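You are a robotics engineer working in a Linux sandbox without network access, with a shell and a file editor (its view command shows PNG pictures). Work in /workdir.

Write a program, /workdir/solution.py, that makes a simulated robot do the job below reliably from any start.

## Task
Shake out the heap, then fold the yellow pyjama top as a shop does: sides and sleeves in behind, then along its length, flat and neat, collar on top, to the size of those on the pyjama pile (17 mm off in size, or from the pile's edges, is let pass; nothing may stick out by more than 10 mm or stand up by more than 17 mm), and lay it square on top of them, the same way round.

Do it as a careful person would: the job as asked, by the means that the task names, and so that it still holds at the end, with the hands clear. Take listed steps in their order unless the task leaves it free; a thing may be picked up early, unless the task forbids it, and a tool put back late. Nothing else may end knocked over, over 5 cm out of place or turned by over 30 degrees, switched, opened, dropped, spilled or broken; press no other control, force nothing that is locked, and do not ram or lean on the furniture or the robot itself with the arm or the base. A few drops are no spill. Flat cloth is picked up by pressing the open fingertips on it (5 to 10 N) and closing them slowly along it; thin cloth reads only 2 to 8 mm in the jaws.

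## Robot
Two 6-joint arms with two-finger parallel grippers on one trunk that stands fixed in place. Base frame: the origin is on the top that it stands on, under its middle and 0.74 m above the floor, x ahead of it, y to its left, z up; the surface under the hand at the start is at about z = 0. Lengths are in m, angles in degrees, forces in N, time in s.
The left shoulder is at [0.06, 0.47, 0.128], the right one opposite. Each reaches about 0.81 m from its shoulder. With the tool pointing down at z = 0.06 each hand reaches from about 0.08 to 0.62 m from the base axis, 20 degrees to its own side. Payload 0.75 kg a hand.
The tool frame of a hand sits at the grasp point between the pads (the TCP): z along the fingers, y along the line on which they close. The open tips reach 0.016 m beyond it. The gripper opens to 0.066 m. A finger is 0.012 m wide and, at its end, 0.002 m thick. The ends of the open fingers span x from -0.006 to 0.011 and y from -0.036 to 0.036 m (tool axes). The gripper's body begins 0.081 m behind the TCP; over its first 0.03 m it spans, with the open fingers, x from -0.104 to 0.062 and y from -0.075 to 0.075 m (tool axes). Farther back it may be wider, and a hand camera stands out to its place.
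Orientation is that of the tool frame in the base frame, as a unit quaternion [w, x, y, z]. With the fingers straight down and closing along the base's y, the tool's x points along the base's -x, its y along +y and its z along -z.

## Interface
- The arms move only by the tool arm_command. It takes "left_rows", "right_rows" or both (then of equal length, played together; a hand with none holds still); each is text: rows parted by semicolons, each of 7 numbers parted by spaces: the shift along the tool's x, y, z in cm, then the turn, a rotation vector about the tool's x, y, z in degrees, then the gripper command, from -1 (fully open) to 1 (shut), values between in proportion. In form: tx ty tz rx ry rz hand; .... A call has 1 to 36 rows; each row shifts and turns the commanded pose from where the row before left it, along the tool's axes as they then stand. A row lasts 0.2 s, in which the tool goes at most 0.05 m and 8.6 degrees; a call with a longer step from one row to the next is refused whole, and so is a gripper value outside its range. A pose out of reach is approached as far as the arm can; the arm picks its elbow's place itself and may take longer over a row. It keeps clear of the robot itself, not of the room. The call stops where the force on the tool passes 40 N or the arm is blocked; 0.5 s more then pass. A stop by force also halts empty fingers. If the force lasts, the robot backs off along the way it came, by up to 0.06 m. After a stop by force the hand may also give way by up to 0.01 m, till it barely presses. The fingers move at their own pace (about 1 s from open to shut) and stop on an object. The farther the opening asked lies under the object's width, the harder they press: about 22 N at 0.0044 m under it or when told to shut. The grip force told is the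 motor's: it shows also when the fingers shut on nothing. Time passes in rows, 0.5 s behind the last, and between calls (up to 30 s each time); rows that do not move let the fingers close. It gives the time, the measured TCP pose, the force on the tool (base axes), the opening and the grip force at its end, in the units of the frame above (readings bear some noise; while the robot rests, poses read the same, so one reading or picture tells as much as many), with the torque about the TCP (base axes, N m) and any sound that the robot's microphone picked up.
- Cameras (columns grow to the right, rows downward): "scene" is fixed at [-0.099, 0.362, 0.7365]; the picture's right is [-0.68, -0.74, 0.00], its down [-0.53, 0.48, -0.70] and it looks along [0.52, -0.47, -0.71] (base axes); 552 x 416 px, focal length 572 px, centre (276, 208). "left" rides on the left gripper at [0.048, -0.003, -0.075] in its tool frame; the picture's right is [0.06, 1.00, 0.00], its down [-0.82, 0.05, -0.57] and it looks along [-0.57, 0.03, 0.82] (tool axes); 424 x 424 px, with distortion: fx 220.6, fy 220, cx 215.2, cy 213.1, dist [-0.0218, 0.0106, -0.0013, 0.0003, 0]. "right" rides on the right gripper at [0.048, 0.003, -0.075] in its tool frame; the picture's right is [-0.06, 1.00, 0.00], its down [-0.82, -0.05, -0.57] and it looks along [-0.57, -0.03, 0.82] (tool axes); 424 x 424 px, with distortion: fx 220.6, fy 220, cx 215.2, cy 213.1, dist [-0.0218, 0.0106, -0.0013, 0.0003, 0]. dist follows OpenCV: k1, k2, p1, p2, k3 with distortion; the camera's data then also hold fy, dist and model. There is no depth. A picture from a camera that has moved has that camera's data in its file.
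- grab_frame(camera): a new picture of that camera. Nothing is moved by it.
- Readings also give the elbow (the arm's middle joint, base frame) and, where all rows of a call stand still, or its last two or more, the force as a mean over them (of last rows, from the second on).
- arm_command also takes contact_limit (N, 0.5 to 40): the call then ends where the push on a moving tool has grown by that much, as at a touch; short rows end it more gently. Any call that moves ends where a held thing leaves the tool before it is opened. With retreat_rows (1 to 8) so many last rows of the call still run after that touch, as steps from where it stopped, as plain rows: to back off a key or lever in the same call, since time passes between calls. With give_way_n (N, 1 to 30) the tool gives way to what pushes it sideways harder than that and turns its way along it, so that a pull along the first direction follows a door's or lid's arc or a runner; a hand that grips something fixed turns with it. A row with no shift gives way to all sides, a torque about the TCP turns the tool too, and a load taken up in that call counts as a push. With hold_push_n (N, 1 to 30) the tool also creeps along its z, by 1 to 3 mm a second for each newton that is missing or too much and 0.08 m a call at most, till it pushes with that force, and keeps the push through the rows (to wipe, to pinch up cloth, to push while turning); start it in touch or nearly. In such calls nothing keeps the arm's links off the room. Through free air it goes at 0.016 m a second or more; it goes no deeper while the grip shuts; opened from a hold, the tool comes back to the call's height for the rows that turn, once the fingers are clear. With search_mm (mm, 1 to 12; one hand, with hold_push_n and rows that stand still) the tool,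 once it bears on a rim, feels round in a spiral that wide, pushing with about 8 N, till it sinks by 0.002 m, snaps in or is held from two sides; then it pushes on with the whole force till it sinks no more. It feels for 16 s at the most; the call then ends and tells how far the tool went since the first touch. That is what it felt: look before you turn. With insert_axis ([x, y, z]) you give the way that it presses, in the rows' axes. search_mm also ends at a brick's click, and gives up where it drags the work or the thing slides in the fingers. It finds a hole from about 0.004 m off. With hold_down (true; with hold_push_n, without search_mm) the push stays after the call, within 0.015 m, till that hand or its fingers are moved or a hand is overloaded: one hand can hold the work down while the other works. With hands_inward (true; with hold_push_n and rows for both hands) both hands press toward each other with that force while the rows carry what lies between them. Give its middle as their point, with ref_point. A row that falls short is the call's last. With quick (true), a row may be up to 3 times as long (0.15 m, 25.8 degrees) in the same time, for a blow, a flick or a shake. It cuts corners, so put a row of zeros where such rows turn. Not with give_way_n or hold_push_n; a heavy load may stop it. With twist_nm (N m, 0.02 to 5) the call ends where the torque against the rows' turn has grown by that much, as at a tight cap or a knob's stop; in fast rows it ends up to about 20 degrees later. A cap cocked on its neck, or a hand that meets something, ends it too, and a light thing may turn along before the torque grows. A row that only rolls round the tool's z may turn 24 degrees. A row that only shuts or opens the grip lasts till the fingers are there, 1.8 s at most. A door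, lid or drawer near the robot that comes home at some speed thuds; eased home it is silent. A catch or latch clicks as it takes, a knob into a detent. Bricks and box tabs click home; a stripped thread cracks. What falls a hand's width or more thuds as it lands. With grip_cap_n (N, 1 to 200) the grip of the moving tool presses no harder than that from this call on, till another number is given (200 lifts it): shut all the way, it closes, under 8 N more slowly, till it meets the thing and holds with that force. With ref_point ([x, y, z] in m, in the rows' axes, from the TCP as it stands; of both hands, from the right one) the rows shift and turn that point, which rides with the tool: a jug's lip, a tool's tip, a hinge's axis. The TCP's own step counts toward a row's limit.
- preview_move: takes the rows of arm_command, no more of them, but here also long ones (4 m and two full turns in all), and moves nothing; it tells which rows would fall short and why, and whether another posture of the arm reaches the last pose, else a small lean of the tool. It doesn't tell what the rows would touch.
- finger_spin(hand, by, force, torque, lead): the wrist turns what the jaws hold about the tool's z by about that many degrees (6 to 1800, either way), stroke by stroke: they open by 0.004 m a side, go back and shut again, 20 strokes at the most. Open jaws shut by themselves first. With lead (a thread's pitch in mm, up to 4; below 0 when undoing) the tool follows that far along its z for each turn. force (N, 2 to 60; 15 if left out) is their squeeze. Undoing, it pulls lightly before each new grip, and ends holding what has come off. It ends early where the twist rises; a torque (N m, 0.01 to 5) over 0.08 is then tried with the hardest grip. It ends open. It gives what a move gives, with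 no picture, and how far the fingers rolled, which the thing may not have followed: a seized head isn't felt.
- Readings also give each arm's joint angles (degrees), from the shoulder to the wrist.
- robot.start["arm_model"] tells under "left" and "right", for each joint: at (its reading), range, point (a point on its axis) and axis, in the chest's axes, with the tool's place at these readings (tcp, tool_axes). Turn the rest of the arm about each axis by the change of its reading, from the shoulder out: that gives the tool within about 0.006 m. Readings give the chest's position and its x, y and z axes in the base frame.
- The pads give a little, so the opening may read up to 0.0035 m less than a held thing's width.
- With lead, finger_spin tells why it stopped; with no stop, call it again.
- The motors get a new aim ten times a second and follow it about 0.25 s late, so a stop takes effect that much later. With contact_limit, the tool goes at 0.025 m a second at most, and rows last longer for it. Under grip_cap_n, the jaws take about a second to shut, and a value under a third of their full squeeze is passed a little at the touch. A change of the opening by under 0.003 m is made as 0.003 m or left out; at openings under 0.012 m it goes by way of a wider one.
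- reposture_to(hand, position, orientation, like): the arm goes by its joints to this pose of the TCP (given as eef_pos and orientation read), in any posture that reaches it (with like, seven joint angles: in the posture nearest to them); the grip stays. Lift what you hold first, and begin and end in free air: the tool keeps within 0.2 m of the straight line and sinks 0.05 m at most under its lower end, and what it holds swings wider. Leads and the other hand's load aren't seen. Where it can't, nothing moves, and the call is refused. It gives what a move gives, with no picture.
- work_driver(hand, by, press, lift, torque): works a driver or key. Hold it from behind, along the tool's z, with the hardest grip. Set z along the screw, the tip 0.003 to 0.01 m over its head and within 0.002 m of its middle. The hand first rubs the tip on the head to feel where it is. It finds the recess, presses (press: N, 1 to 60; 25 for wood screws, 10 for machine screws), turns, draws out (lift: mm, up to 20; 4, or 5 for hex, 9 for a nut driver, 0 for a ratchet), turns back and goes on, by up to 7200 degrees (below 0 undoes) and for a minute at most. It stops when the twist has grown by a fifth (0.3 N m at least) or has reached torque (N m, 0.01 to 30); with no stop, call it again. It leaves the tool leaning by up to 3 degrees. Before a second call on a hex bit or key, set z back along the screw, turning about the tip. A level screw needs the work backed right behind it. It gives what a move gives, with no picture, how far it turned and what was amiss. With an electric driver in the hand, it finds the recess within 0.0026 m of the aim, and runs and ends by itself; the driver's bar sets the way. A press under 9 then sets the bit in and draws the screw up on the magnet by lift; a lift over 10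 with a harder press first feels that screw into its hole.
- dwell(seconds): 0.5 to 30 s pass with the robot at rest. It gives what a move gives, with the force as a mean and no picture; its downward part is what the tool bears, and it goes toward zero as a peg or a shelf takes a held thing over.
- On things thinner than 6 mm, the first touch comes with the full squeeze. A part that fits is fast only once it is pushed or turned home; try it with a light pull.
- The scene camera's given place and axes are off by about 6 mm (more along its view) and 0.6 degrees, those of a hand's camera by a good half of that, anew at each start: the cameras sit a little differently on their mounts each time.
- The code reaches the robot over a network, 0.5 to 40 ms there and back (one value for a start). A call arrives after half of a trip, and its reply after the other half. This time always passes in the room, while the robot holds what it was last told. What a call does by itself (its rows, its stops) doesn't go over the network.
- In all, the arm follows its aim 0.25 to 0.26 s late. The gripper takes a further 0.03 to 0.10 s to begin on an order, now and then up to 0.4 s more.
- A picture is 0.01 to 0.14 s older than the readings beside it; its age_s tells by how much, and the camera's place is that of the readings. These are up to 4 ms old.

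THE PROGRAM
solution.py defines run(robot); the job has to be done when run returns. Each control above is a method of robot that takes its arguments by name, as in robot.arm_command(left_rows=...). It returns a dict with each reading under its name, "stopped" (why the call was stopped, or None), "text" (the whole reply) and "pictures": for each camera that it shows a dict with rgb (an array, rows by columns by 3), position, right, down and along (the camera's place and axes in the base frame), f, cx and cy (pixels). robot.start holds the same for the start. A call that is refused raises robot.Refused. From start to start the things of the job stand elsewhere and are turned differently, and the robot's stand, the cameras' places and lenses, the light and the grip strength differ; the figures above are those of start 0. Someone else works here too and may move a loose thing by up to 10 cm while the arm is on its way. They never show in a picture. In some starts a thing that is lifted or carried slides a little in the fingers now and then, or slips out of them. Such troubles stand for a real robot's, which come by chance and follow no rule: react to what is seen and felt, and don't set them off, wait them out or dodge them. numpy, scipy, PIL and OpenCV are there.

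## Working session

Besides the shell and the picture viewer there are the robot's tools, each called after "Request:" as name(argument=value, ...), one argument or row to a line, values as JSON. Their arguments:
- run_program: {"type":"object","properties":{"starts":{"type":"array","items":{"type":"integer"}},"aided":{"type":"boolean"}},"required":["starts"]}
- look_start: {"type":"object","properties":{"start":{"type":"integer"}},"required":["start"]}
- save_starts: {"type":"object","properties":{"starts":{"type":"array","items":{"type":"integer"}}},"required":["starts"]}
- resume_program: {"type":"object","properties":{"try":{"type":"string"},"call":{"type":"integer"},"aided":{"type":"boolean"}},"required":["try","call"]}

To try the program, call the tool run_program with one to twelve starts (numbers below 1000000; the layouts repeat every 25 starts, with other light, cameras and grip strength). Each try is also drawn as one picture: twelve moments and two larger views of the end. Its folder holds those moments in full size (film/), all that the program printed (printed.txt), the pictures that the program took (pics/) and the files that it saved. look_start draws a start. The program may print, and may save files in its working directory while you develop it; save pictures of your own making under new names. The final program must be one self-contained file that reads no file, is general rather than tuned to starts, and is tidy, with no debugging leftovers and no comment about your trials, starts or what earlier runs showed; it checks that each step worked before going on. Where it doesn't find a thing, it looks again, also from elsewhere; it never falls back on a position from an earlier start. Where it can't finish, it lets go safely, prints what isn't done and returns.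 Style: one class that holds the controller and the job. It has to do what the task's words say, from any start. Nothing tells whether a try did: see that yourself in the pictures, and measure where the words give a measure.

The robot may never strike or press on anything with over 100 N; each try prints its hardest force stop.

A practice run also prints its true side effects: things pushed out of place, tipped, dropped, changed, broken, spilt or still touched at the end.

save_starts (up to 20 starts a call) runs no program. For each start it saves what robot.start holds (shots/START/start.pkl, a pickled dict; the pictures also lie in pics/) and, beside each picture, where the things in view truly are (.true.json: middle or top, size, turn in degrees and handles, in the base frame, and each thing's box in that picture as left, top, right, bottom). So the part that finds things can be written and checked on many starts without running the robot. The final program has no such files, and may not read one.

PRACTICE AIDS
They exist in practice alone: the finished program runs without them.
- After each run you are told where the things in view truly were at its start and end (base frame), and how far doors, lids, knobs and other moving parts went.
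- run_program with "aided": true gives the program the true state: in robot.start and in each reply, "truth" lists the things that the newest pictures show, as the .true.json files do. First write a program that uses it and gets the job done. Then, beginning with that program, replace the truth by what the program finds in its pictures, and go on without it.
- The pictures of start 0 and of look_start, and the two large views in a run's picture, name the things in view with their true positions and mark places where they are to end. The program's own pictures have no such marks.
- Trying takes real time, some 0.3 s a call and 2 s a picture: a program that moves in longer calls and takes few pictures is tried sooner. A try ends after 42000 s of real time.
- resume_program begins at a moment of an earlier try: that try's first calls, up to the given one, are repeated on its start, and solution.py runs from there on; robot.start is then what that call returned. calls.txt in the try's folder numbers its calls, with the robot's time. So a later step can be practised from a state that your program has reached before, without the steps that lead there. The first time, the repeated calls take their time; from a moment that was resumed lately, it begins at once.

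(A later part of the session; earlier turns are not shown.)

```bash
cd /workdir/dev; wc -l core_head.py core_cam.py core_see.py core_plan.py job.py tail.py devrun.py v12.py; cat core_head.py; cat mk; cat v12.py devrun.py tail.py
```

```text
  284 core_head.py
   90 core_cam.py
  259 core_see.py
  104 core_plan.py
  743 job.py
   10 tail.py
  112 devrun.py
    4 v12.py
 1606 total
"""Shakes out a crumpled pyjama top, folds it as a shop does and lays it on the pile."""
import collections
import contextlib
import itertools
import math

import cv2
import numpy as np
from scipy.ndimage import map_coordinates
from scipy.optimize import least_squares
from scipy.spatial.transform import Rotation

cv2.setNumThreads(1)

HANDS = ("left", "right")
SIDE, OTHER = {"left": 1.0, "right": -1.0}, {"left": "right", "right": "left"}
UP = np.array([0.0, 0.0, 1.0])

# The arms: link lengths, the kink of the upper arm, joint ranges.
SHOULDER = {"left": np.array([0.06, 0.47, 0.128]), "right": np.array([0.06, -0.47, 0.128])}
UPPER_ARM, FOREARM, WRIST, KINK = 0.3059, 0.30, 0.20, 11.31
JOINT_LOW = np.array([-175.0, -104.0, 2.0, -175.0, 8.0, -175.0])
JOINT_HIGH = np.array([175.0, 70.0, 178.0, 175.0, 126.0, 175.0])
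JOINT_SIGN = {"left": np.array([-1, 1, 1, -1, 1, -1]), "right": np.ones(6)}
TIP, FULL_OPENING, PRESS, MOST_ROLL = 0.016, 0.066, 7.0, 164.0
# Boxes (x, y and z ranges in tool axes) that enclose fingers, rail, camera mount and wrist.
GRIPPER = np.array([[(-0.012, 0.012), (-0.04, 0.04), (-0.08, 0.0)],
                    [(-0.035, 0.062), (-0.075, 0.075), (-0.112, -0.078)],
                    [(-0.125, 0.03), (-0.035, 0.035), (-0.17, -0.08)],
                    [(-0.04, 0.04), (-0.04, 0.04), (-0.24, -0.11)]])
GRIPPER_POINTS = np.vstack([np.stack(np.meshgrid(*(np.linspace(*r, n) for r, n in zip(box, (4, 4, 3)))), -1).reshape(-1, 3)
                            for box in GRIPPER])

CAMERA_AT, CAMERA_AXES = np.array([0.048, 0.0, -0.075]), np.array([(0, -0.82, -0.57), (1, 0, 0), (0, -0.57, 0.82)])

# The workplace: walls ahead and on the left, the camera mast at the origin.
WALL_X, WALL_Y, ELBOW_LIMIT, MAST_RADIUS, FOOT_RADIUS = 0.735, 0.60, 0.515, 0.06, 0.115
PILE_TOP, RIM = 0.042, 0.012  # The rounded rim of a folded top does not show in its top's colour.

# The top, laid flat: the width of its body, its least length, and the least reach of an uncurled sleeve from its middle.
BODY_WIDTH, FLAT_LENGTH, SLEEVE_REACH = 0.325, 0.42, 0.224
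MOON_AREA = 0.0015  # So much white shows only where the front lies up.
CUFF_REACH, CUFF_LENGTH, HEM_INSET = 0.247, 0.317, 0.02
# Folds come out wider than they are aimed, and the front shorter once it lies on top of the other layers.
HEM_ALLOWANCE, SLEEVE_ALLOWANCES, FOLD_ALLOWANCE = 0.012, (0.011, 0.017), 0.014
EXTRA_LENGTH, SHORTENING = 0.026, 0.039

# Ways to pinch: how far within the edge the inner fingertip presses, the opening, the tilt,
# and whether the outer finger sweeps the cloth to the inner one.
Pinch = collections.namedtuple("Pinch", "depth opening tilt sweep")
CUFF_PINCH, EDGE_PINCH, CORNER_PINCH = Pinch(0.019, 0.038, 0, False), Pinch(0.026, 0.04, 4, True), Pinch(0.04, 0.064, 22, True)
LOOSE_PINCH, TOP_LAYER_PINCH = Pinch(0.032, 0.046, 6, True), Pinch(0.05, 0.04, 0, True)
UNTWIST, TAUT, LANDING, BRUSH, LAY_LEVEL = 0.75, 0.008, 0.008, 0.04, 0.02
ATTEMPTS, ROUNDS, EVEN = 5, 30, 0.04
LEAST, MOST = -0.013, 0.016  # How far the top's outline may differ from the pile's.
DRAW_RISE, DRAW_SLACK, DRAW_GAIN = 0.02, 0.012, 1.7
PATS = ((0.035, (0.058, -0.058)), (-0.03, (0.07, -0.024)), (-0.03, (0.024, -0.07)))

# The plan view of the table: rows run along x, columns along y.
CELL, PLAN_CORNER, PLAN_SHAPE = 0.002, np.array([-0.04, -0.60]), (388, 600)


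def vec(*values):
    return np.array(values, float)


def unit(v):
    return np.asarray(v, float) / (np.linalg.norm(v) + 1e-12)


def heading_of(v):
    return math.degrees(math.atan2(v[1], v[0]))


def along(heading):
    return vec(math.cos(math.radians(heading)), math.sin(math.radians(heading)), 0.0)


def wrapped(degrees):
    return (degrees + 180.0) % 360.0 - 180.0


def turn(axis, degrees):
    return cv2.Rodrigues(unit(axis) * math.radians(degrees))[0]


def rotvec(R):
    return Rotation.from_matrix(R).as_rotvec()


def tool_axes(yaw, lean=0.0, toward=None):
    """Fingers down, closing across `yaw`, then leant so that they point toward a heading."""
    down = turn(UP, yaw) @ np.diag([-1.0, 1.0, -1.0])
    return turn(along((yaw if toward is None else toward) - 90.0), lean) @ down


def outward(hand, p):
    """Heading from the hand's shoulder to a point."""
    return heading_of(np.asarray(p)[:2] - SHOULDER[hand][:2])


def forward_kinematics(hand, q):
    """TCP, tool axes, and a point and the direction of every joint's axis."""
    ahead, across = along(q[0]), along(q[0] + 90.0)
    upper, fore = math.radians(q[1] + KINK), math.radians(q[1] + q[2])
    elbow = SHOULDER[hand] + UPPER_ARM * (math.sin(upper) * ahead + math.cos(upper) * UP)
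    forearm = math.sin(fore) * ahead + math.cos(fore) * UP
    wrist = elbow + FOREARM * forearm
    rolled = tool_axes(q[0], 180.0 - q[1] - q[2]) @ turn(UP, q[3])
    R = rolled @ turn((0, 1, 0), q[4]) @ turn(UP, q[5])
    points = np.array([SHOULDER[hand], SHOULDER[hand], elbow, wrist, wrist, wrist])
    return wrist + WRIST * R[:, 2], R, points, np.array([UP, across, across, forearm, rolled[:, 1], R[:, 2]])


def inverse_kinematics(hand, p, R):
    """Joint angles for a pose; where the arm is too short, those of the stretched arm."""
    w = p - WRIST * R[:, 2] - SHOULDER[hand]
    d = np.clip(np.linalg.norm(w), 0.05, UPPER_ARM + FOREARM - 1e-6)
    upper = math.degrees(math.atan2(math.hypot(w[0], w[1]), w[2])
                         - math.acos((UPPER_ARM ** 2 + d * d - FOREARM ** 2) / (2 * UPPER_ARM * d)))
    bend = 180.0 - math.degrees(math.acos((UPPER_ARM ** 2 + FOREARM ** 2 - d * d) / (2 * UPPER_ARM * FOREARM)))
    M = tool_axes(heading_of(w), 180.0 - upper - bend).T @ R
    wrist = np.degrees([math.atan2(M[1, 2], M[0, 2]), math.acos(np.clip(M[2, 2], -1, 1)), math.atan2(M[2, 1], -M[2, 0])])
    return vec(heading_of(w), upper - KINK, bend + KINK, *wrist)


def elbow_y(hand, q):
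    return SHOULDER[hand][1] + UPPER_ARM * math.sin(math.radians(q[1] + KINK)) * math.sin(math.radians(q[0]))


def off_the_wall(hand, q):
    """Joint angles with the upper arm brought forward until the elbow clears the wall."""
    while elbow_y(hand, q) > ELBOW_LIMIT and q[1] < -KINK:
        q = q + (0, 1, -1, 0, 0, 0)
    return q


def feasible(hand, p, R, margin=1.0):
    """Whether the arm reaches the pose with room at its joints, clear of walls, mast and table."""
    q = inverse_kinematics(hand, p, R)
    if q[2] < KINK + 12 + 8 * margin or abs(q[3]) > 120:
        return False
    if np.any(q < JOINT_LOW + 4 + 3 * margin) or np.any(q > JOINT_HIGH - 4 - 3 * margin):
        return False
    if elbow_y(hand, q) > ELBOW_LIMIT - 0.008 * margin:
        return False
    body = GRIPPER_POINTS @ R.T + p
    low = body[body[:, 2] < 0.16]
    return (body[:, 0].max() < WALL_X - 0.015 and body[:, 1].max() < WALL_Y - 0.02 and body[48:, 2].min() > 0.012
            and np.all(np.hypot(low[:, 0], low[:, 1]) > np.interp(low[:, 2], (0.03, 0.085, 0.1), (MAST_RADIUS, 0.048, 0.025)))
            and np.all(np.linalg.norm(low[:, :2] - SHOULDER[hand][:2], axis=1) > FOOT_RADIUS))


def leant_into_reach(hand, p, R, margin=1.0, roll=None):
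    """The orientation nearest to R, leaning along the arm, in which the hand reaches p; the wrist goes on from `roll`."""
    axis = along(outward(hand, p) - 90.0)
    for lean in sorted(range(-60, 101, 2), key=abs):
        leant = turn(axis, lean) @ R
        wanted = inverse_kinematics(hand, p, leant)[5]
        wanted = wanted if roll is None else roll + wrapped(wanted - roll)
        leant = leant @ turn(UP, np.clip(wanted, -MOST_ROLL, MOST_ROLL) - wanted)
        if feasible(hand, p, leant, margin):
            return leant
    raise RuntimeError(f"the {hand} hand cannot reach {np.round(p, 2)}")


def clearance(pose_a, pose_b):
    """Distance between two grippers."""
    nearest = np.inf
    for (p, R), (q, S) in ((pose_a, pose_b), (pose_b, pose_a)):
        local = ((GRIPPER_POINTS @ R.T + p - q) @ S)[:, None]
        outside = np.maximum(0.0, np.maximum(GRIPPER[:, :, 0] - local, local - GRIPPER[:, :, 1]))
        nearest = min(nearest, np.linalg.norm(outside, axis=2).min())
    return nearest


def between(pose_a, pose_b, share):
    return (pose_a[0] + share * (pose_b[0] - pose_a[0]),
            pose_a[1] @ cv2.Rodrigues(share * rotvec(pose_a[1].T @ pose_b[1]))[0])


def rows_between(pose_a, pose_b, pace, degrees):
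    return max(1, math.ceil(np.linalg.norm(pose_b[0] - pose_a[0]) / pace),
               math.ceil(np.degrees(np.linalg.norm(rotvec(pose_a[1].T @ pose_b[1]))) / degrees))


def astray(place, aim):
    """Whether a hand is farther from its aim than the friction of its joints explains."""
    return np.linalg.norm((place - aim) / (0.04, 0.04, 0.08)) > 1


def reaching(hand, tips, R, roll=None):
    """The TCP pose that puts the fingertips at a point, leaning from R no more than the arm needs."""
    for _ in range(2):
        R = leant_into_reach(hand, tips - TIP * R[:, 2], R, roll=roll)
    return tips - TIP * R[:, 2], R


def pinch_axes(spots, depth=0.0, tilt=0.0, goals=None):
    """For each hand's (spot, direction of closing), the least leaning axes that keep the hands apart.

    The hands can go on by `depth` that way, and tilt so that the rear fingertip is the lower.
    With goals, (place, turn about the vertical), the wrists keep room to get there.
    """
    choices = []
    for hand, (place, closing) in spots.items():
        options = []
        for quarter, skew, lean in itertools.product((-90, 90), (0, -10, 10, -20, 20, -35, 35), range(-50, 51, 5)):
            heading = heading_of(closing) + skew
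            R = turn(along(heading - 90), tilt) @ tool_axes(heading + quarter, lean)
            p = place - TIP * R[:, 2]
            if all(feasible(hand, p + shift, R) for shift in (0.0, depth * along(heading), 0.05 * UP)):
                roll, crowded = inverse_kinematics(hand, p, R)[5], False
                if goals:
                    (goal, twist), other = goals[hand], goals[OTHER[hand]][0]
                    roll = max(abs(roll), abs(roll - twist + outward(hand, goal) - outward(hand, p)))
                    crowded = np.linalg.norm(other - goal) < 0.2 and along(heading + quarter + twist) @ (other - goal) > 0
                options.append((abs(lean) + 1.3 * abs(skew) + 0.2 * abs(roll) + 2 * max(0, abs(roll) - 155) + 60 * crowded, p, R))
        choices.append(options)
    for choice in sorted(itertools.product(*choices), key=lambda choice: sum(option[0] for option in choice))[:4000]:
        if len(choice) == 1 or clearance(choice[0][1:], choice[1][1:]) > 0.03:
            return {hand: option[2] for hand, option in zip(spots, choice)}
    raise RuntimeError("the cloth lies where the hands cannot pinch it")


def upright(R):
    """The axes with the fingers straight down that close in the same direction as R."""
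    return tool_axes(heading_of(R[:, 1]) - 90.0)


def turn_to(direction, heading):
    """The least turn about the vertical that lays a direction along a heading, either way round."""
    return turn(UP, wrapped(2 * (heading - heading_of(direction))) / 2)


def looking_at(hand, p, target, tilt=6.0, roll=0.0):
    """Tool axes that point the fingers from p at a target, rolled about them and tilted back."""
    z = unit(target - p)
    x = -along(outward(hand, p))
    x = unit(x - z * (x @ z))
    return np.stack([x, np.cross(z, x), z], 1) @ turn(UP, roll) @ turn((0, 1, 0), tilt)


def view_pose(hand, p, target):
    """A pose at or near p from which the hand's camera has a target in its free view; failing that, a place ahead of the target."""
    refuge = vec(0.16, 0.34 * SIDE[hand], 0.3)
    for ahead in np.arange(0.0, 0.4, 0.03):
        for place in np.linspace(p + ahead * along(0), refuge, 2 + int(np.linalg.norm(refuge - p) / 0.01)):
            R = looking_at(hand, place, target + ahead * along(0))
            if feasible(hand, place, R):
                return place, R
    raise RuntimeError(f"the {hand} hand cannot look at {np.round(target, 2)}")


def overhead_pose(hand, eye, points):
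    """A pose with the hand's camera at the eye, or as near as the arm reaches, and most of the points clear of the fingers."""
    for _ in range(30):
        options, heading = [], outward(hand, eye)
        for roll, lean in itertools.product(range(-150, 151, 30), range(-20, 41, 10)):
            R = tool_axes(heading + roll, lean, heading)
            right, down, ahead = ((points - eye) @ R @ CAMERA_AXES).T
            free = (np.maximum(abs(right), abs(down)) < 0.88 * ahead) & ((down < -0.34 * ahead) | (abs(right) < 0.18 * ahead))
            if feasible(hand, eye - R @ CAMERA_AT, R):
                options.append((0.001 * abs(roll) - free.mean(), eye - R @ CAMERA_AT, R))
        if options:
            return min(options, key=lambda option: option[0])[1:]
        eye = eye + 0.01 * unit(vec(0.3, 0.3 * SIDE[hand], 0.22) - eye)
    raise RuntimeError(f"the {hand} hand cannot look down from {np.round(eye, 2)}")


def bearing_views(hand, skip, count=13):
    """Poses that look at the table from places, tilts and rolls which differ widely."""
    poses = []
    for k in itertools.count(500 * skip):
        ahead, aside, high, tilt, roll = (0.5 + k * np.sqrt([2, 3, 5, 7, 11])) % 1
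        target = vec(0.3, 0.04, 0.03) if hand == "left" or len(poses) % 2 else vec(0.38, -0.3, 0.0)
        p = vec(0.18 + 0.36 * ahead, SIDE[hand] * (0.42 * aside - 0.05), 0.2 + 0.22 * high)
        R = looking_at(hand, p, target, 25 * tilt - 3, 160 * roll - 80)
        if R[2, 2] < -0.6 and feasible(hand, p, R, 2):
            poses.append((roll, (p, R)))
        if len(poses) == count:
            return [pose for _, pose in sorted(poses, key=lambda item: item[0])]


#!/bin/bash
cd /workdir/dev; cat core_head.py core_cam.py core_see.py core_plan.py job.py "$@" > ../solution.py


def variant(s, attempt):
    return dict(ATTEMPTS=3, FORCED=0, CAP=16000) if AIDED else dict(ATTEMPTS=5, FORCED=0, CAP=40000)

import inspect, os, pickle, time, traceback
TAGS = {"see_heap": "heap", "see_top": "top", "see_sides": "sides", "see_strip": "strip", "see_pack": "pack", "see_stack": "laid", "find_pile": "pile", "find_stack": "final", "see_tangle": "tangle"}
STAGES = ("spread_heap", "shake_open", "lay_by_hem", "lay_across", "smooth_sleeve", "fold_point", "fold_length", "lay_on_pile", "slide", "put_down", "draw_out", "pat", "fetch")


def caller(names):
    return next((f.function for f in inspect.stack(0) if f.function in names), "?")


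def brief(d):
    return {k: np.round(v, 3) if isinstance(v, (float, np.floating, np.ndarray)) else v for k, v in d.items() if k not in ("local", "outline", "patch", "white")} if isinstance(d, dict) else d


class Dev(Job):
    def __init__(self, robot):
        super().__init__(robot)
        self.log, self.t0, self.n, self.last_truth, self.calls = open("log.txt", "a"), time.time(), 0, None, 0
        self.piles, self.attempt = {}, 0
        np.set_printoptions(precision=4, suppress=True, linewidth=250, legacy="1.25")
        for name in ("square_end", "bared", "overhangs", "straight", "way_into_reach", "fault_of"):
            globals()[name] = self.logged(globals().setdefault("_" + name, globals()[name]), name)
        for name in ("see_top", "find_pile", "find_stack", "see_pack"):
            setattr(self, name, self.logged(getattr(self, name), name))
        globals()["print"] = lambda *a, **k: __import__("builtins").print(*a, **k) if k else (self.note("PRINT", *a), __import__("builtins").print(*a))

    def logged(self, f, name):
        def g(*a, **k):
            out = f(*a, **k)
            self.note(name.upper(), brief(out))
            return out
        return g

    def note(self, *things):
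        print(f"[{self.reply['time_s']:.1f} {time.time() - self.t0:.0f} #{self.calls}]", *things, file=self.log, flush=True)

    def see_truth(self, reply):
        for t in reply.get("truth") or []:
            if "yellow" in t["name"]: self.last_truth = t
            elif "folded" in t["name"]: self.piles[t["centre"][2] > 0.02] = (t["centre"], t["yaw"])

    def fold_and_stack(self):
        self.attempt += 1
        v = variant(self.s, self.attempt); globals().update(v); self.note("ATTEMPT", self.attempt, v)
        super().fold_and_stack()
        self.note("GOOD", self.attempt)
        if self.attempt <= FORCED and time.time() - self.t0 < CAP - 4500: raise RuntimeError("forced")

    def send(self, paths, **options):
        if time.time() - self.t0 > CAP: raise TimeoutError("cap")
        stopped = super().send(paths, **options)
        self.calls += 1
        self.see_truth(self.reply)
        self.note("  ", len(next(iter(paths.values()))), options or "", *(f"{h[0]} {self.tips(h).round(3)} e{(1000 * (self.reading(h)[0] - self.sent[h][0])).round()} F{self.reply[h + '_force']} g{self.gap(h)}" for h in paths), stopped or "")
        if stopped: self.note("STOP", caller(STAGES), stopped)
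        return stopped

    def press_and_close(self, hand, *a):
        super().press_and_close(hand, *a)
        self.note("PINCH", caller(STAGES), hand, self.gap(hand))

    def carry(self, *legs, **options):
        super().carry(*legs, **options)
        if caller(STAGES) in ("lay_on_pile", "shake_open", "draw_out", "fetch"): self.glance(caller(STAGES)[:5])

    def put_down(self):
        self.note("PUT DOWN", traceback.format_exc()); self.glance("mishap")
        super().put_down()

    def settle(self, hand):
        super().settle(hand); self.calls += 1

    def take(self, camera):
        reply = self.robot.grab_frame(camera=camera); self.calls += 1
        self.see_truth(reply)
        robot, self.robot = self.robot, type("R", (), {"grab_frame": staticmethod(lambda camera: reply)})
        picture = super().take(camera)
        self.robot = robot
        return picture

    def survey(self, *a):
        return self.keep(TAGS.get(caller(TAGS), "x"), super().survey(*a))

    def look_down(self, *a):
        return self.keep(TAGS.get(caller(TAGS), "x"), super().look_down(*a))

    def look_over_edges(self, *a):
        return self.keep("laid", super().look_over_edges(*a))

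    def keep(self, tag, pictures):
        self.n += 1
        pickle.dump(dict(pics=[{k: v for k, v in p.items() if k != "layers"} for p in pictures], truth=self.last_truth, piles=self.piles, errors=self.errors, pile=self.pile, home=self.home), open(f"k{self.n:03d}_{tag}.pkl", "wb"))
        self.note("KEEP", self.n, tag, {k: v for k, v in (self.last_truth or {}).items() if k not in ("name", "box")}, "PILES", self.piles)
        return pictures

    def glance(self, tag):
        self.keep("g_" + tag, [self.take(c) for c in ("scene",) + HANDS])


def run(robot):
    job = Dev(robot)
    global AIDED
    AIDED = "truth" in robot.start or "fk_" in os.getcwd()
    s = int(os.getcwd().split("start")[-1].split("_")[0]) if AIDED else 0
    job.s = s; globals().update(variant(s, 0))
    try:
        job.work(); print("done")
    except (RuntimeError, robot.Refused) as e:
        job.note(traceback.format_exc()); print("failed", e); job.give_up()
    except Exception as e:
        job.note(traceback.format_exc()); print("BUG", e)
    print(s, "real", round(time.time() - job.t0))


def run(robot):
    job = Job(robot)
    try:
        job.work()
        print("The top lies folded on the pile.")
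    except (RuntimeError, robot.Refused) as trouble:
        job.give_up()
        print(f"Not done: {job.undone}, and what follows it, since {trouble}.")
```

```bash
cd /workdir/dev; sed -n 1,420p job.py
```

```text
class Job:
    """Drives the two arms and their cameras through the job."""

    def __init__(self, robot):
        self.robot, self.reply = robot, robot.start
        self.errors = {camera: np.zeros(12) for camera in HANDS + ("scene",)}
        self.sent = {hand: self.reading(hand) for hand in HANDS}
        self.opening = {hand: FULL_OPENING for hand in HANDS}
        self.pressed = set()  # Hands whose aim has shifted by pressing or by being held back.
        self.cloth = None  # The top as last seen, until it is touched.
        self.free_end = 0.0  # The heading toward the end of the top that the hands did not hold last.
        self.home = self.pile = None  # Where the pile belongs, and where it is.
        self.undone = "shaking out the heap"

    # ---- Arms. Plans are made in true poses; the arms are told, and read, poses that carry their joints' errors.

    def reading(self, hand):
        return vec(*self.reply[hand + "_eef_pos"]), Rotation.from_quat(np.roll(self.reply[hand + "_orientation"], -1)).as_matrix()

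    def with_errors(self, hand, pose, sign):
        return forward_kinematics(hand, inverse_kinematics(hand, *pose) + sign * np.degrees(self.errors[hand][:6]))[:2]

    def aim(self, hand):
        """The true pose that the hand was last sent to."""
        return self.with_errors(hand, self.sent[hand], 1)

    def tips(self, hand):
        """Where the fingertips truly are."""
        p, R = self.with_errors(hand, self.reading(hand), 1)
        return p + TIP * R[:, 2]

    def here(self, hand):
        """The fingertips' place and the axes that the hand was last sent to."""
        p, R = self.aim(hand)
        return p + TIP * R[:, 2], R

    def gap(self, hand):
        return self.reply[hand + "_finger_gap"]

    def send(self, paths, **options):
        """Plays a list of true poses with openings per hand; returns why it was stopped, if it was."""
        reach = 3 if options.get("quick") else 1
        rows, ends = {hand: [] for hand in paths}, {hand: [] for hand in paths}
        last = {hand: self.sent[hand] for hand in paths}
        for steps in zip(*paths.values()):
            goals = {hand: self.with_errors(hand, step[:2], -1) for hand, step in zip(paths, steps)}
            parts = max(rows_between(last[hand], goals[hand], 0.0495 * reach, 8.5 * reach) for hand in paths)
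            for hand, step in zip(paths, steps):
                for p, R in [between(last[hand], goals[hand], k / parts) for k in range(1, parts + 1)]:
                    q, S = last[hand]
                    numbers = (*(100 * (p - q) @ S), *np.degrees(rotvec(S.T @ R)), 1 - 2 * step[2] / FULL_OPENING)
                    rows[hand].append(" ".join(f"{number:.4f}" for number in numbers))
                    ends[hand].append(((p, R), step[2]))
                    last[hand] = p, R
        for first in range(0, max(map(len, rows.values())), 36):
            self.reply = self.robot.arm_command(**{hand + "_rows": "; ".join(rows[hand][first:first + 36]) for hand in paths}, **options)
            for hand in paths:
                self.sent[hand], self.opening[hand] = ends[hand][first:first + 36][-1]
                if astray(self.reading(hand)[0], self.sent[hand][0]):
                    self.sent[hand] = self.reading(hand)
                    self.pressed.add(hand)
            if self.reply["stopped"]:
                self.sent.update({hand: self.reading(hand) for hand in paths})
                return self.reply["stopped"]
        return None

    def route(self, legs, start=None):
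        """Poses, row by row, along straight legs; raises where an arm cannot follow or the hands come too near.

        A leg maps hands to (fingertip position, axes, opening), and may hold a "pace" (m a row) and a least number of "rows".
        """
        hands = [hand for hand in HANDS if any(hand in leg for leg in legs)]
        now = {hand: (start or {}).get(hand) or (*self.aim(hand), self.opening[hand]) for hand in HANDS}
        paths = {hand: [] for hand in hands}
        for leg in legs:
            goals = dict(now)
            rolls = {hand: inverse_kinematics(hand, *now[hand][:2])[5] for hand in hands}
            for lean in range(0, 45, 4):
                for hand in set(hands) & set(leg):
                    tips, R, opening = leg[hand]
                    goals[hand] = (*reaching(hand, tips, turn(along(-90 * SIDE[hand] - 90), lean) @ R, rolls[hand]), opening)
                if clearance(goals["left"][:2], goals["right"][:2]) > 0.03:
                    break
            count = max(leg.get("rows", 1), *(rows_between(now[hand], goals[hand], leg.get("pace", 0.047), 8.2 * max(1, leg.get("pace", 0) / 0.05))
                                              for hand in hands))
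            for hand in hands:
                for k in range(1, count + 1):
                    p, R = between(now[hand], goals[hand], k / count)
                    R = leant_into_reach(hand, p, R, 0.2, rolls[hand])
                    rolls[hand] = inverse_kinematics(hand, p, R)[5]
                    paths[hand].append((p, R, goals[hand][2]))
            now = goals
        if not self.apart(paths):
            raise RuntimeError("the hands would meet")
        return paths

    def apart(self, paths):
        count = max(map(len, paths.values()))
        left, right = (paths.get(hand) or [self.aim(hand)] * count for hand in HANDS)
        return all(np.linalg.norm(a[0] - b[0]) > 0.45 or clearance(a[:2], b[:2]) > 0.015 for a, b in zip(left, right))

    def move(self, *legs, **options):
        return self.send(self.route(legs), **options)

    def swing(self, goals, parted=False):
        """Takes empty hands through free air, by their joints, to (TCP, axes, opening)."""
        ends = {hand: (inverse_kinematics(hand, *self.aim(hand)), inverse_kinematics(hand, *goal[:2])) for hand, goal in goals.items()}

        def poses(hand, count):
            return [forward_kinematics(hand, off_the_wall(hand, q))[:2] for q in np.linspace(*ends[hand], count + 1)]

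        count = max(1, *(math.ceil(1.05 * sum(rows_between(a, b, 0.00495, 0.85) for a, b in zip(way, way[1:])) / 10)
                         for way in (poses(hand, 4) for hand in goals)))
        paths = {hand: [(*pose, goals[hand][2]) for pose in poses(hand, count)[1:]] for hand in goals}
        if len(paths) == 2 and not self.apart(paths):
            first = next((hand for hand in HANDS if self.apart({hand: paths[hand]})), None)
            if first:
                self.swing({first: goals[first]})
                return self.swing({OTHER[first]: goals[OTHER[first]]})
            if parted:
                raise RuntimeError("the hands would meet")
            away = 0.07 * unit(self.here("left")[0] - self.here("right")[0])
            self.move({hand: (self.here(hand)[0] + SIDE[hand] * away + 0.05 * UP, self.here(hand)[1], self.opening[hand]) for hand in HANDS})
            return self.swing(goals, parted=True)
        if self.send(paths):
            raise RuntimeError("a hand was held up on its way")
        for hand in goals:
            if hand in self.pressed or np.linalg.norm(self.reading(hand)[0] - self.sent[hand][0]) > 0.02:
                self.settle(hand)

    # ---- Cameras.

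    def take(self, camera):
        picture = dict(self.robot.grab_frame(camera=camera)["pictures"][camera], camera=camera)
        picture["position"], picture["axes"] = vec(*picture["position"]), camera_axes(picture)
        if camera in HANDS:
            picture["joints"] = vec(*self.reply[camera + "_joint angles"])[[0, 1, 3, 4, 5, 6]] * JOINT_SIGN[camera]
        return picture

    def placed(self, picture):
        picture["place"], picture["view"] = corrected_camera(picture, self.errors[picture["camera"]])
        picture["layers"] = colour_layers(picture)
        return picture

    def view_from(self, views):
        """Pictures from poses (TCP, axes) of one hand or both."""
        self.swing({hand: (*pose, FULL_OPENING) for hand, pose in views.items()})
        return [self.take(hand) for hand in views]

    def park(self, *hands):
        self.swing({hand: (*view_pose(hand, vec(0.33, 0.33 * SIDE[hand], 0.34), vec(0.33, 0.0, 0.0)), FULL_OPENING) for hand in hands})

    def settle(self, hand):
        """Restates the hand's aim outright, as pressing shifts it by an amount that is not told."""
        p, R = self.sent[hand]
        orientation = np.roll(Rotation.from_matrix(R).as_quat(), 1).tolist()
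        with contextlib.suppress(self.robot.Refused):
            self.reply = self.robot.reposture_to(hand=hand, position=p.tolist(), orientation=orientation,
                                                 like=list(self.reply[hand + "_joint angles"]))
            self.pressed.discard(hand)

    def take_bearings(self):
        """Looks at the table from many sides, and finds the errors of the joints from what the pictures have in common."""
        pictures = []
        for rounds in range(3):
            for hand in HANDS:
                self.park(*HANDS)
                for pose in bearing_views(hand, rounds):
                    pictures += self.view_from({hand: pose})
                pictures.append(self.take("scene"))
            self.errors, support = calibrate(pictures)
            if min(support[hand] for hand in HANDS) > 500:
                return [self.placed(picture) for picture in pictures if picture["camera"] in HANDS]
        raise RuntimeError("the cameras show too little to take their bearings from")

    def survey(self, centre, radius=0.25, level=0.0):
        """Pictures of the table round a centre, by both hands."""
        pictures, height = [], min(0.38, level + 0.05 + 1.3 * radius)
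        for ahead, across in ((-1, -0.3), (0, 0.3), (1, 0.0)):
            pictures += self.view_from({
                hand: view_pose(hand, vec(centre[0] - 0.03 + 0.4 * ahead * radius, centre[1] + (0.09 + 0.32 * radius) * SIDE[hand], height),
                                vec(centre[0] + 0.55 * ahead * radius, centre[1] - across * radius * SIDE[hand], level))
                for hand in HANDS})
        return [self.placed(picture) for picture in pictures]

    def look_down(self, centre, level):
        """Pictures by the right hand from all round a place that is too far for the left."""
        pictures = []
        for ahead, across in ((-0.1, 0.0), (0.0, 0.09), (-0.02, -0.1), (0.05, 0.0)):
            target = vec(centre[0], centre[1], level)
            pictures += self.view_from({"right": view_pose("right", target + (ahead, across, 0.25), target)})
        return [self.placed(picture) for picture in pictures]

    def look(self, centre, radius, height, level=0.0):
        """The top as it lies now, outlined at a height; where it is not all in view, looks from elsewhere too."""
        pictures = self.survey(centre, radius, level)
        for elsewhere in ((0.35, 0.05), (0.35, -0.2), (0.35, 0.25), None):
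            self.cloth = cloth_in(pictures, height)
            if self.cloth["whole"]:
                return self.cloth
            if elsewhere:
                pictures += self.survey(elsewhere)
        raise RuntimeError("the yellow top is not to be seen")

    # ---- Taking hold of cloth, carrying it and letting it go.

    def pinch(self, grasps, style=EDGE_PINCH, goals=None, level=0.0, doubt=0.0):
        """Presses the open fingertips on the cloth and closes them along it, deeper in after a miss.

        A grasp is (point of the edge, direction into the cloth), on a surface at `level` or up to `doubt` higher.
        Returns how far from the edge each hand holds.
        """
        grasps = {hand: (edge + (level + doubt) * UP, inward) for hand, (edge, inward) in grasps.items()}
        axes, poses = pinch_axes(grasps, style.depth * style.sweep, style.tilt, goals), {}
        for hand, (edge, inward) in grasps.items():
            closing = axes[hand][:, 1] * np.sign(axes[hand][:, 1] @ inward)
            inward, sweep = unit(closing * (1, 1, 0)), style.opening / 2 * closing * (1, 1, -1)
            poses[hand] = edge + style.depth * inward - sweep + 0.005 * UP, inward, style.sweep * sweep
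        self.swing({hand: (*reaching(hand, poses[hand][0] + 0.12 * UP, R), style.opening) for hand, R in axes.items()})
        cloth, self.cloth = self.cloth, None
        if cloth and not doubt and bared(cloth, [self.placed(self.take(hand)) for hand in grasps]) > 0.002:
            raise RuntimeError("the top has been moved")
        self.move({hand: (poses[hand][0] + 0.025 * UP, R, style.opening) for hand, R in axes.items()})
        if any(astray(self.tips(hand), poses[hand][0] + 0.025 * UP) for hand in axes):
            raise RuntimeError("a hand does not get to the cloth")
        depths = {}
        for hand, R in axes.items():
            centre, inward, sweep = poses[hand]
            for deeper, aside in ((0, 0), (0.004, 0.004), (0.008, -0.004), (0.013, 0), (0.03, 0)):
                tips = centre + deeper * inward + aside * np.cross(UP, inward)
                self.move({hand: (tips + 0.016 * UP, R, style.opening)}, {"rows": 2, hand: (tips, R, style.opening)})
                self.press_and_close(hand, sweep, doubt)
                if 0.0015 <= self.gap(hand) < 0.02:
                    depths[hand] = style.depth + deeper
                    break
                place, opening = self.here(hand)[0], self.gap(hand) + 0.02
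                self.move({hand: (place, R, opening)}, {hand: (place + 0.02 * UP, R, opening)})
            else:
                raise RuntimeError("the fingers get no hold on the cloth")
        return depths

    def press_and_close(self, hand, shift, doubt):
        (p, R), opening = self.aim(hand), self.opening[hand]
        count = max(6, round(opening / 0.0075))
        path = [(p, R, opening)] * (5 + round(doubt / 0.004))
        path += [(p + min(k, count) / count * shift, R, opening * max(0, 1 - (k - 1) / count)) for k in range(1, count + 3)]
        self.pressed.add(hand)
        if self.send({hand: path}, hold_push_n=PRESS, insert_axis=(-R[2]).round(4).tolist()):
            self.send({hand: [(*self.aim(hand), 0.0)]})
        else:
            p, R = self.sent[hand]
            self.sent[hand] = vec(p[0], p[1], self.reading(hand)[0][2] - 0.005), R

    def holds(self, hand):
        return self.opening[hand] < 0.01 and self.gap(hand) > 0.0006

    def carry(self, *legs, **options):
        paths = self.route(legs)
        if self.send(paths, **options) or not all(map(self.holds, paths)):
            raise RuntimeError("the cloth has slipped or caught")

    def shifted(self, shift, hands=HANDS):
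        """A leg that moves shut hands alike."""
        return {"rows": 2, **{hand: (self.here(hand)[0] + shift, self.here(hand)[1], 0.0) for hand in hands}}

    def let_go(self, aways, opening=0.035, rise=0.04):
        """Opens the fingers and draws them away and up."""
        now = {hand: self.here(hand) for hand in aways}
        self.move({hand: (p, R, opening) for hand, (p, R) in now.items()},
                  {"rows": 2, "pace": 0.02, **{hand: (p + aways[hand] + rise * UP, R, opening) for hand, (p, R) in now.items()}},
                  {hand: (p + aways[hand] + 0.12 * UP, R, opening) for hand, (p, R) in now.items()})

    def put_down(self):
        """Lowers whatever the hands still hold, trailing it if it hangs, and takes them up, open."""
        holding = [hand for hand in HANDS if self.holds(hand)]
        for hand in HANDS:
            if hand not in holding and (self.opening[hand] < 0.01 or self.here(hand)[0][2] < 0.1):
                with contextlib.suppress(RuntimeError):
                    self.let_go({hand: 0.03 * SIDE[hand] * along(90)})
                    self.park(hand)
        if holding:
            middle = np.mean([self.here(hand)[0] for hand in holding], 0)
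            if middle[2] > 0.2:
                middle[:2], shift = (0.5 if middle[0] < 0.35 else 0.2, 0.07), -middle
            else:
                shift = -middle
            middle[2] = min(middle[2], 0.025 + self.level_at(middle))
            with contextlib.suppress(RuntimeError):
                self.move(self.shifted(middle + shift, holding))
            self.send({hand: [(*self.aim(hand), 0.035)] for hand in holding})
            self.let_go({hand: 0.0 for hand in holding})

    def persist(self, look, act):
        """Looks, and acts on what is seen; after a miss or a slip lets go and does both again."""
        for last in (False, False, True):
            seen = look()
            try:
                act(seen)
                return seen
            except RuntimeError as trouble:
                if last:
                    raise
                print(f"While {self.undone}, {trouble}.")
                self.put_down()

    def pair(self, centre, span, axes, facing=0.0, **more):
        """A leg that takes the shut hands to either side of a point, turned together to face a heading."""
        return {**more, **{hand: (vec(*centre) + SIDE[hand] * span / 2 * along(facing + 90), turn(UP, facing) @ axes[hand], 0.0)
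                           for hand in HANDS}}

    def take_end(self, end, left_side, half, goal, facing_there=0.0):
        """Pinches a square end with both hands, the left one on the given side of it, so that they can take it to a goal.

        Returns the hands' axes as for facing straight ahead, the heading they face, and how deep they hold.
        """
        facing = wrapped(end["heading"] + 90 - 90 * left_side)
        depths = self.pinch({hand: (spot(end, 0.0, left_side * SIDE[hand] * half), along(end["heading"])) for hand in HANDS},
                            goals={hand: (vec(*goal[:2], 0) + SIDE[hand] * half * along(facing_there + 90), facing_there - facing)
                                   for hand in HANDS})
        return {hand: turn(UP, -facing) @ self.here(hand)[1] for hand in HANDS}, facing, depths

    def hang(self, centre, span, axes, facing):
        """Lifts the cloth until it hangs free, and turns it to face straight ahead."""
        turning = ((1, 0.0, 0.14), (0.7, 0.03, 0.26), (0.35, 0.05, 0.36)) if abs(facing) > 45 else ()
        self.carry(self.shifted(0.05 * UP), *(self.pair((0.34, y, z), span, axes, share * facing) for share, y, z in turning),
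                   self.pair(centre, span, axes))

    def shake(self, centre, span, axes):
        self.carry(*(self.pair(centre + ahead * along(0), span, axes, pace=0.15) for ahead in (0.06, -0.06, 0.06, -0.06, 0.0)), quick=True)

    # ---- The pile. Only the right arm reaches it where it belongs, so it is slid to the middle for the laying on, and back.

    def level_at(self, point, margin=0.02):
        """The height of what lies under a point or within a margin of it: the pile or the table."""
        over = self.pile and np.all(np.abs(seen_from(self.pile, point)) < vec(self.pile["length"], self.pile["width"]) / 2 + margin)
        return PILE_TOP if over else 0.0

    def find_pile(self, expected):
        """Looks at the pile from close by; where it is not as expected, searches within the right arm's reach."""
        places = [vec(x, y, 0) for y in (-0.38, -0.12) for x in (0.25, 0.45)]
        for place in ([expected["middle"]] if expected else []) + places:
            for _ in range(2):
                pile = pile_in(self.look_down(place, PILE_TOP))
                if pile is None:
                    break
                if pile["fit"] > 0.75 and np.linalg.norm(pile["middle"] - place) < 0.06:
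                    return pile
                place = pile["middle"]
        raise RuntimeError("the pile is not to be seen")

    def find_stack(self, expected):
        """The pile's pose, going by the yellow top that lies on it."""
        for place in (expected["middle"], (expected["middle"] + self.home["middle"]) / 2, vec(0.35, -0.2, 0)):
            patch = cloth_in(self.look_down(place, PILE_TOP), PILE_TOP + 0.014)["patch"]
            end = area(patch) > 0.03 and square_end(patch, expected["width"], 0.15, expected["heading"])
            if end:
                return dict(expected, middle=spot(end, end["length"] / 2, 0), heading=end["heading"])
        raise RuntimeError("the top is not to be seen on the pile")

    def slide(self, goal):
        """Slides the pile along an arc toward a goal pose, with two open fingertips against its side."""
        way, planned = possible_way(self.pile, goal)
        for hand, poses in planned:
            self.park(*HANDS)
            (start, first), back = poses[0], unit(poses[-2][0] - poses[-1][0])
            self.swing({hand: (*reaching(hand, start + 0.14 * UP, first), FULL_OPENING)})
            stopped = (self.move({hand: (start + 0.02 * UP, first, FULL_OPENING)}, {"rows": 2, hand: (start, first, FULL_OPENING)})
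                       or self.move(*({"pace": 0.014, hand: (p, R, FULL_OPENING)} for p, R in poses[1:])))
            place, R = self.here(hand)
            self.move({hand: (place + 0.025 * back + 0.01 * UP, R, FULL_OPENING)}, {hand: (place + 0.03 * back + 0.14 * UP, R, FULL_OPENING)})
            if stopped:
                break
        self.pile = slid(self.pile, way)

    def bring_pile(self, goal, find):
        """Slides the pile to a goal pose, again where it is seen to have fallen short."""
        for _ in range(3):
            if near(self.pile, goal):
                return
            self.slide(goal)
            self.pile = find(self.pile)
        if not near(self.pile, goal):
            raise RuntimeError("the pile does not slide as it should")

    # ---- Shaking out and laying flat.

    def see_heap(self, earlier):
        cloth = cloth_in(earlier, 0.02)
        centre = centre_of(self.look(centre_of(cloth["patch"]) if cloth["whole"] else (0.33, 0.0), 0.25, 0.02)["patch"])
        pictures = self.survey(centre, 0.15)
        sharp, rough = footprint(earlier + pictures), footprint(pictures)
        self.cloth = dict(self.cloth, patch=sharp if area(sharp) > 0.7 * area(rough) else rough, height=0.006)
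        return self.cloth["patch"]

    def spread_heap(self, patch):
        """Takes the heap by the cuffs that poke out at its far ends, shakes it out and lays it down."""
        ends = dict(zip(HANDS, sorted(far_ends(patch), key=lambda end: -end[1])))
        inward = {hand: tip_of(patch, end) for hand, end in ends.items()}
        self.pinch({hand: (ends[hand] + 0.018 * inward[hand], np.cross(UP, inward[hand])) for hand in HANDS}, CUFF_PINCH)
        axes = {hand: turn_to(inward[hand], 90) @ self.here(hand)[1] for hand in HANDS}
        self.carry(self.shifted(0.06 * UP))
        y, span = 0.04, 0.43
        try:
            self.carry(self.pair((0.33, y, 0.25), 0.30, axes), self.pair((0.38, y, 0.45), span, axes))
            self.shake(vec(0.38, y, 0.45), span, axes)
            self.carry(*(self.pair((x, y, z), span, axes) for x, z in ((0.58, 0.38), (0.55, 0.31), (0.21, 0.02))))
            self.let_go({hand: 0.03 * SIDE[hand] * along(90) for hand in HANDS})
        except RuntimeError:
            self.put_down()

    def see_tangle(self):
        cloth = self.look((0.36, 0.0), 0.25, 0.008)
        centre = centre_of(cloth["patch"])
        level = self.level_at(centre)
        return self.look(centre, 0.18, level + 0.012, level)["patch"] if level else cloth["patch"]

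    def fetch(self, patch):
        """Takes the top, wherever it lies, by one end with one hand, shakes it and trails it over the open table."""
        end = extreme(patch, self.free_end + 25.0)
        inward, hand = tip_of(patch, end, 0.06), "left" if np.linalg.norm(end - SHOULDER["left"]) < 0.74 else "right"
```

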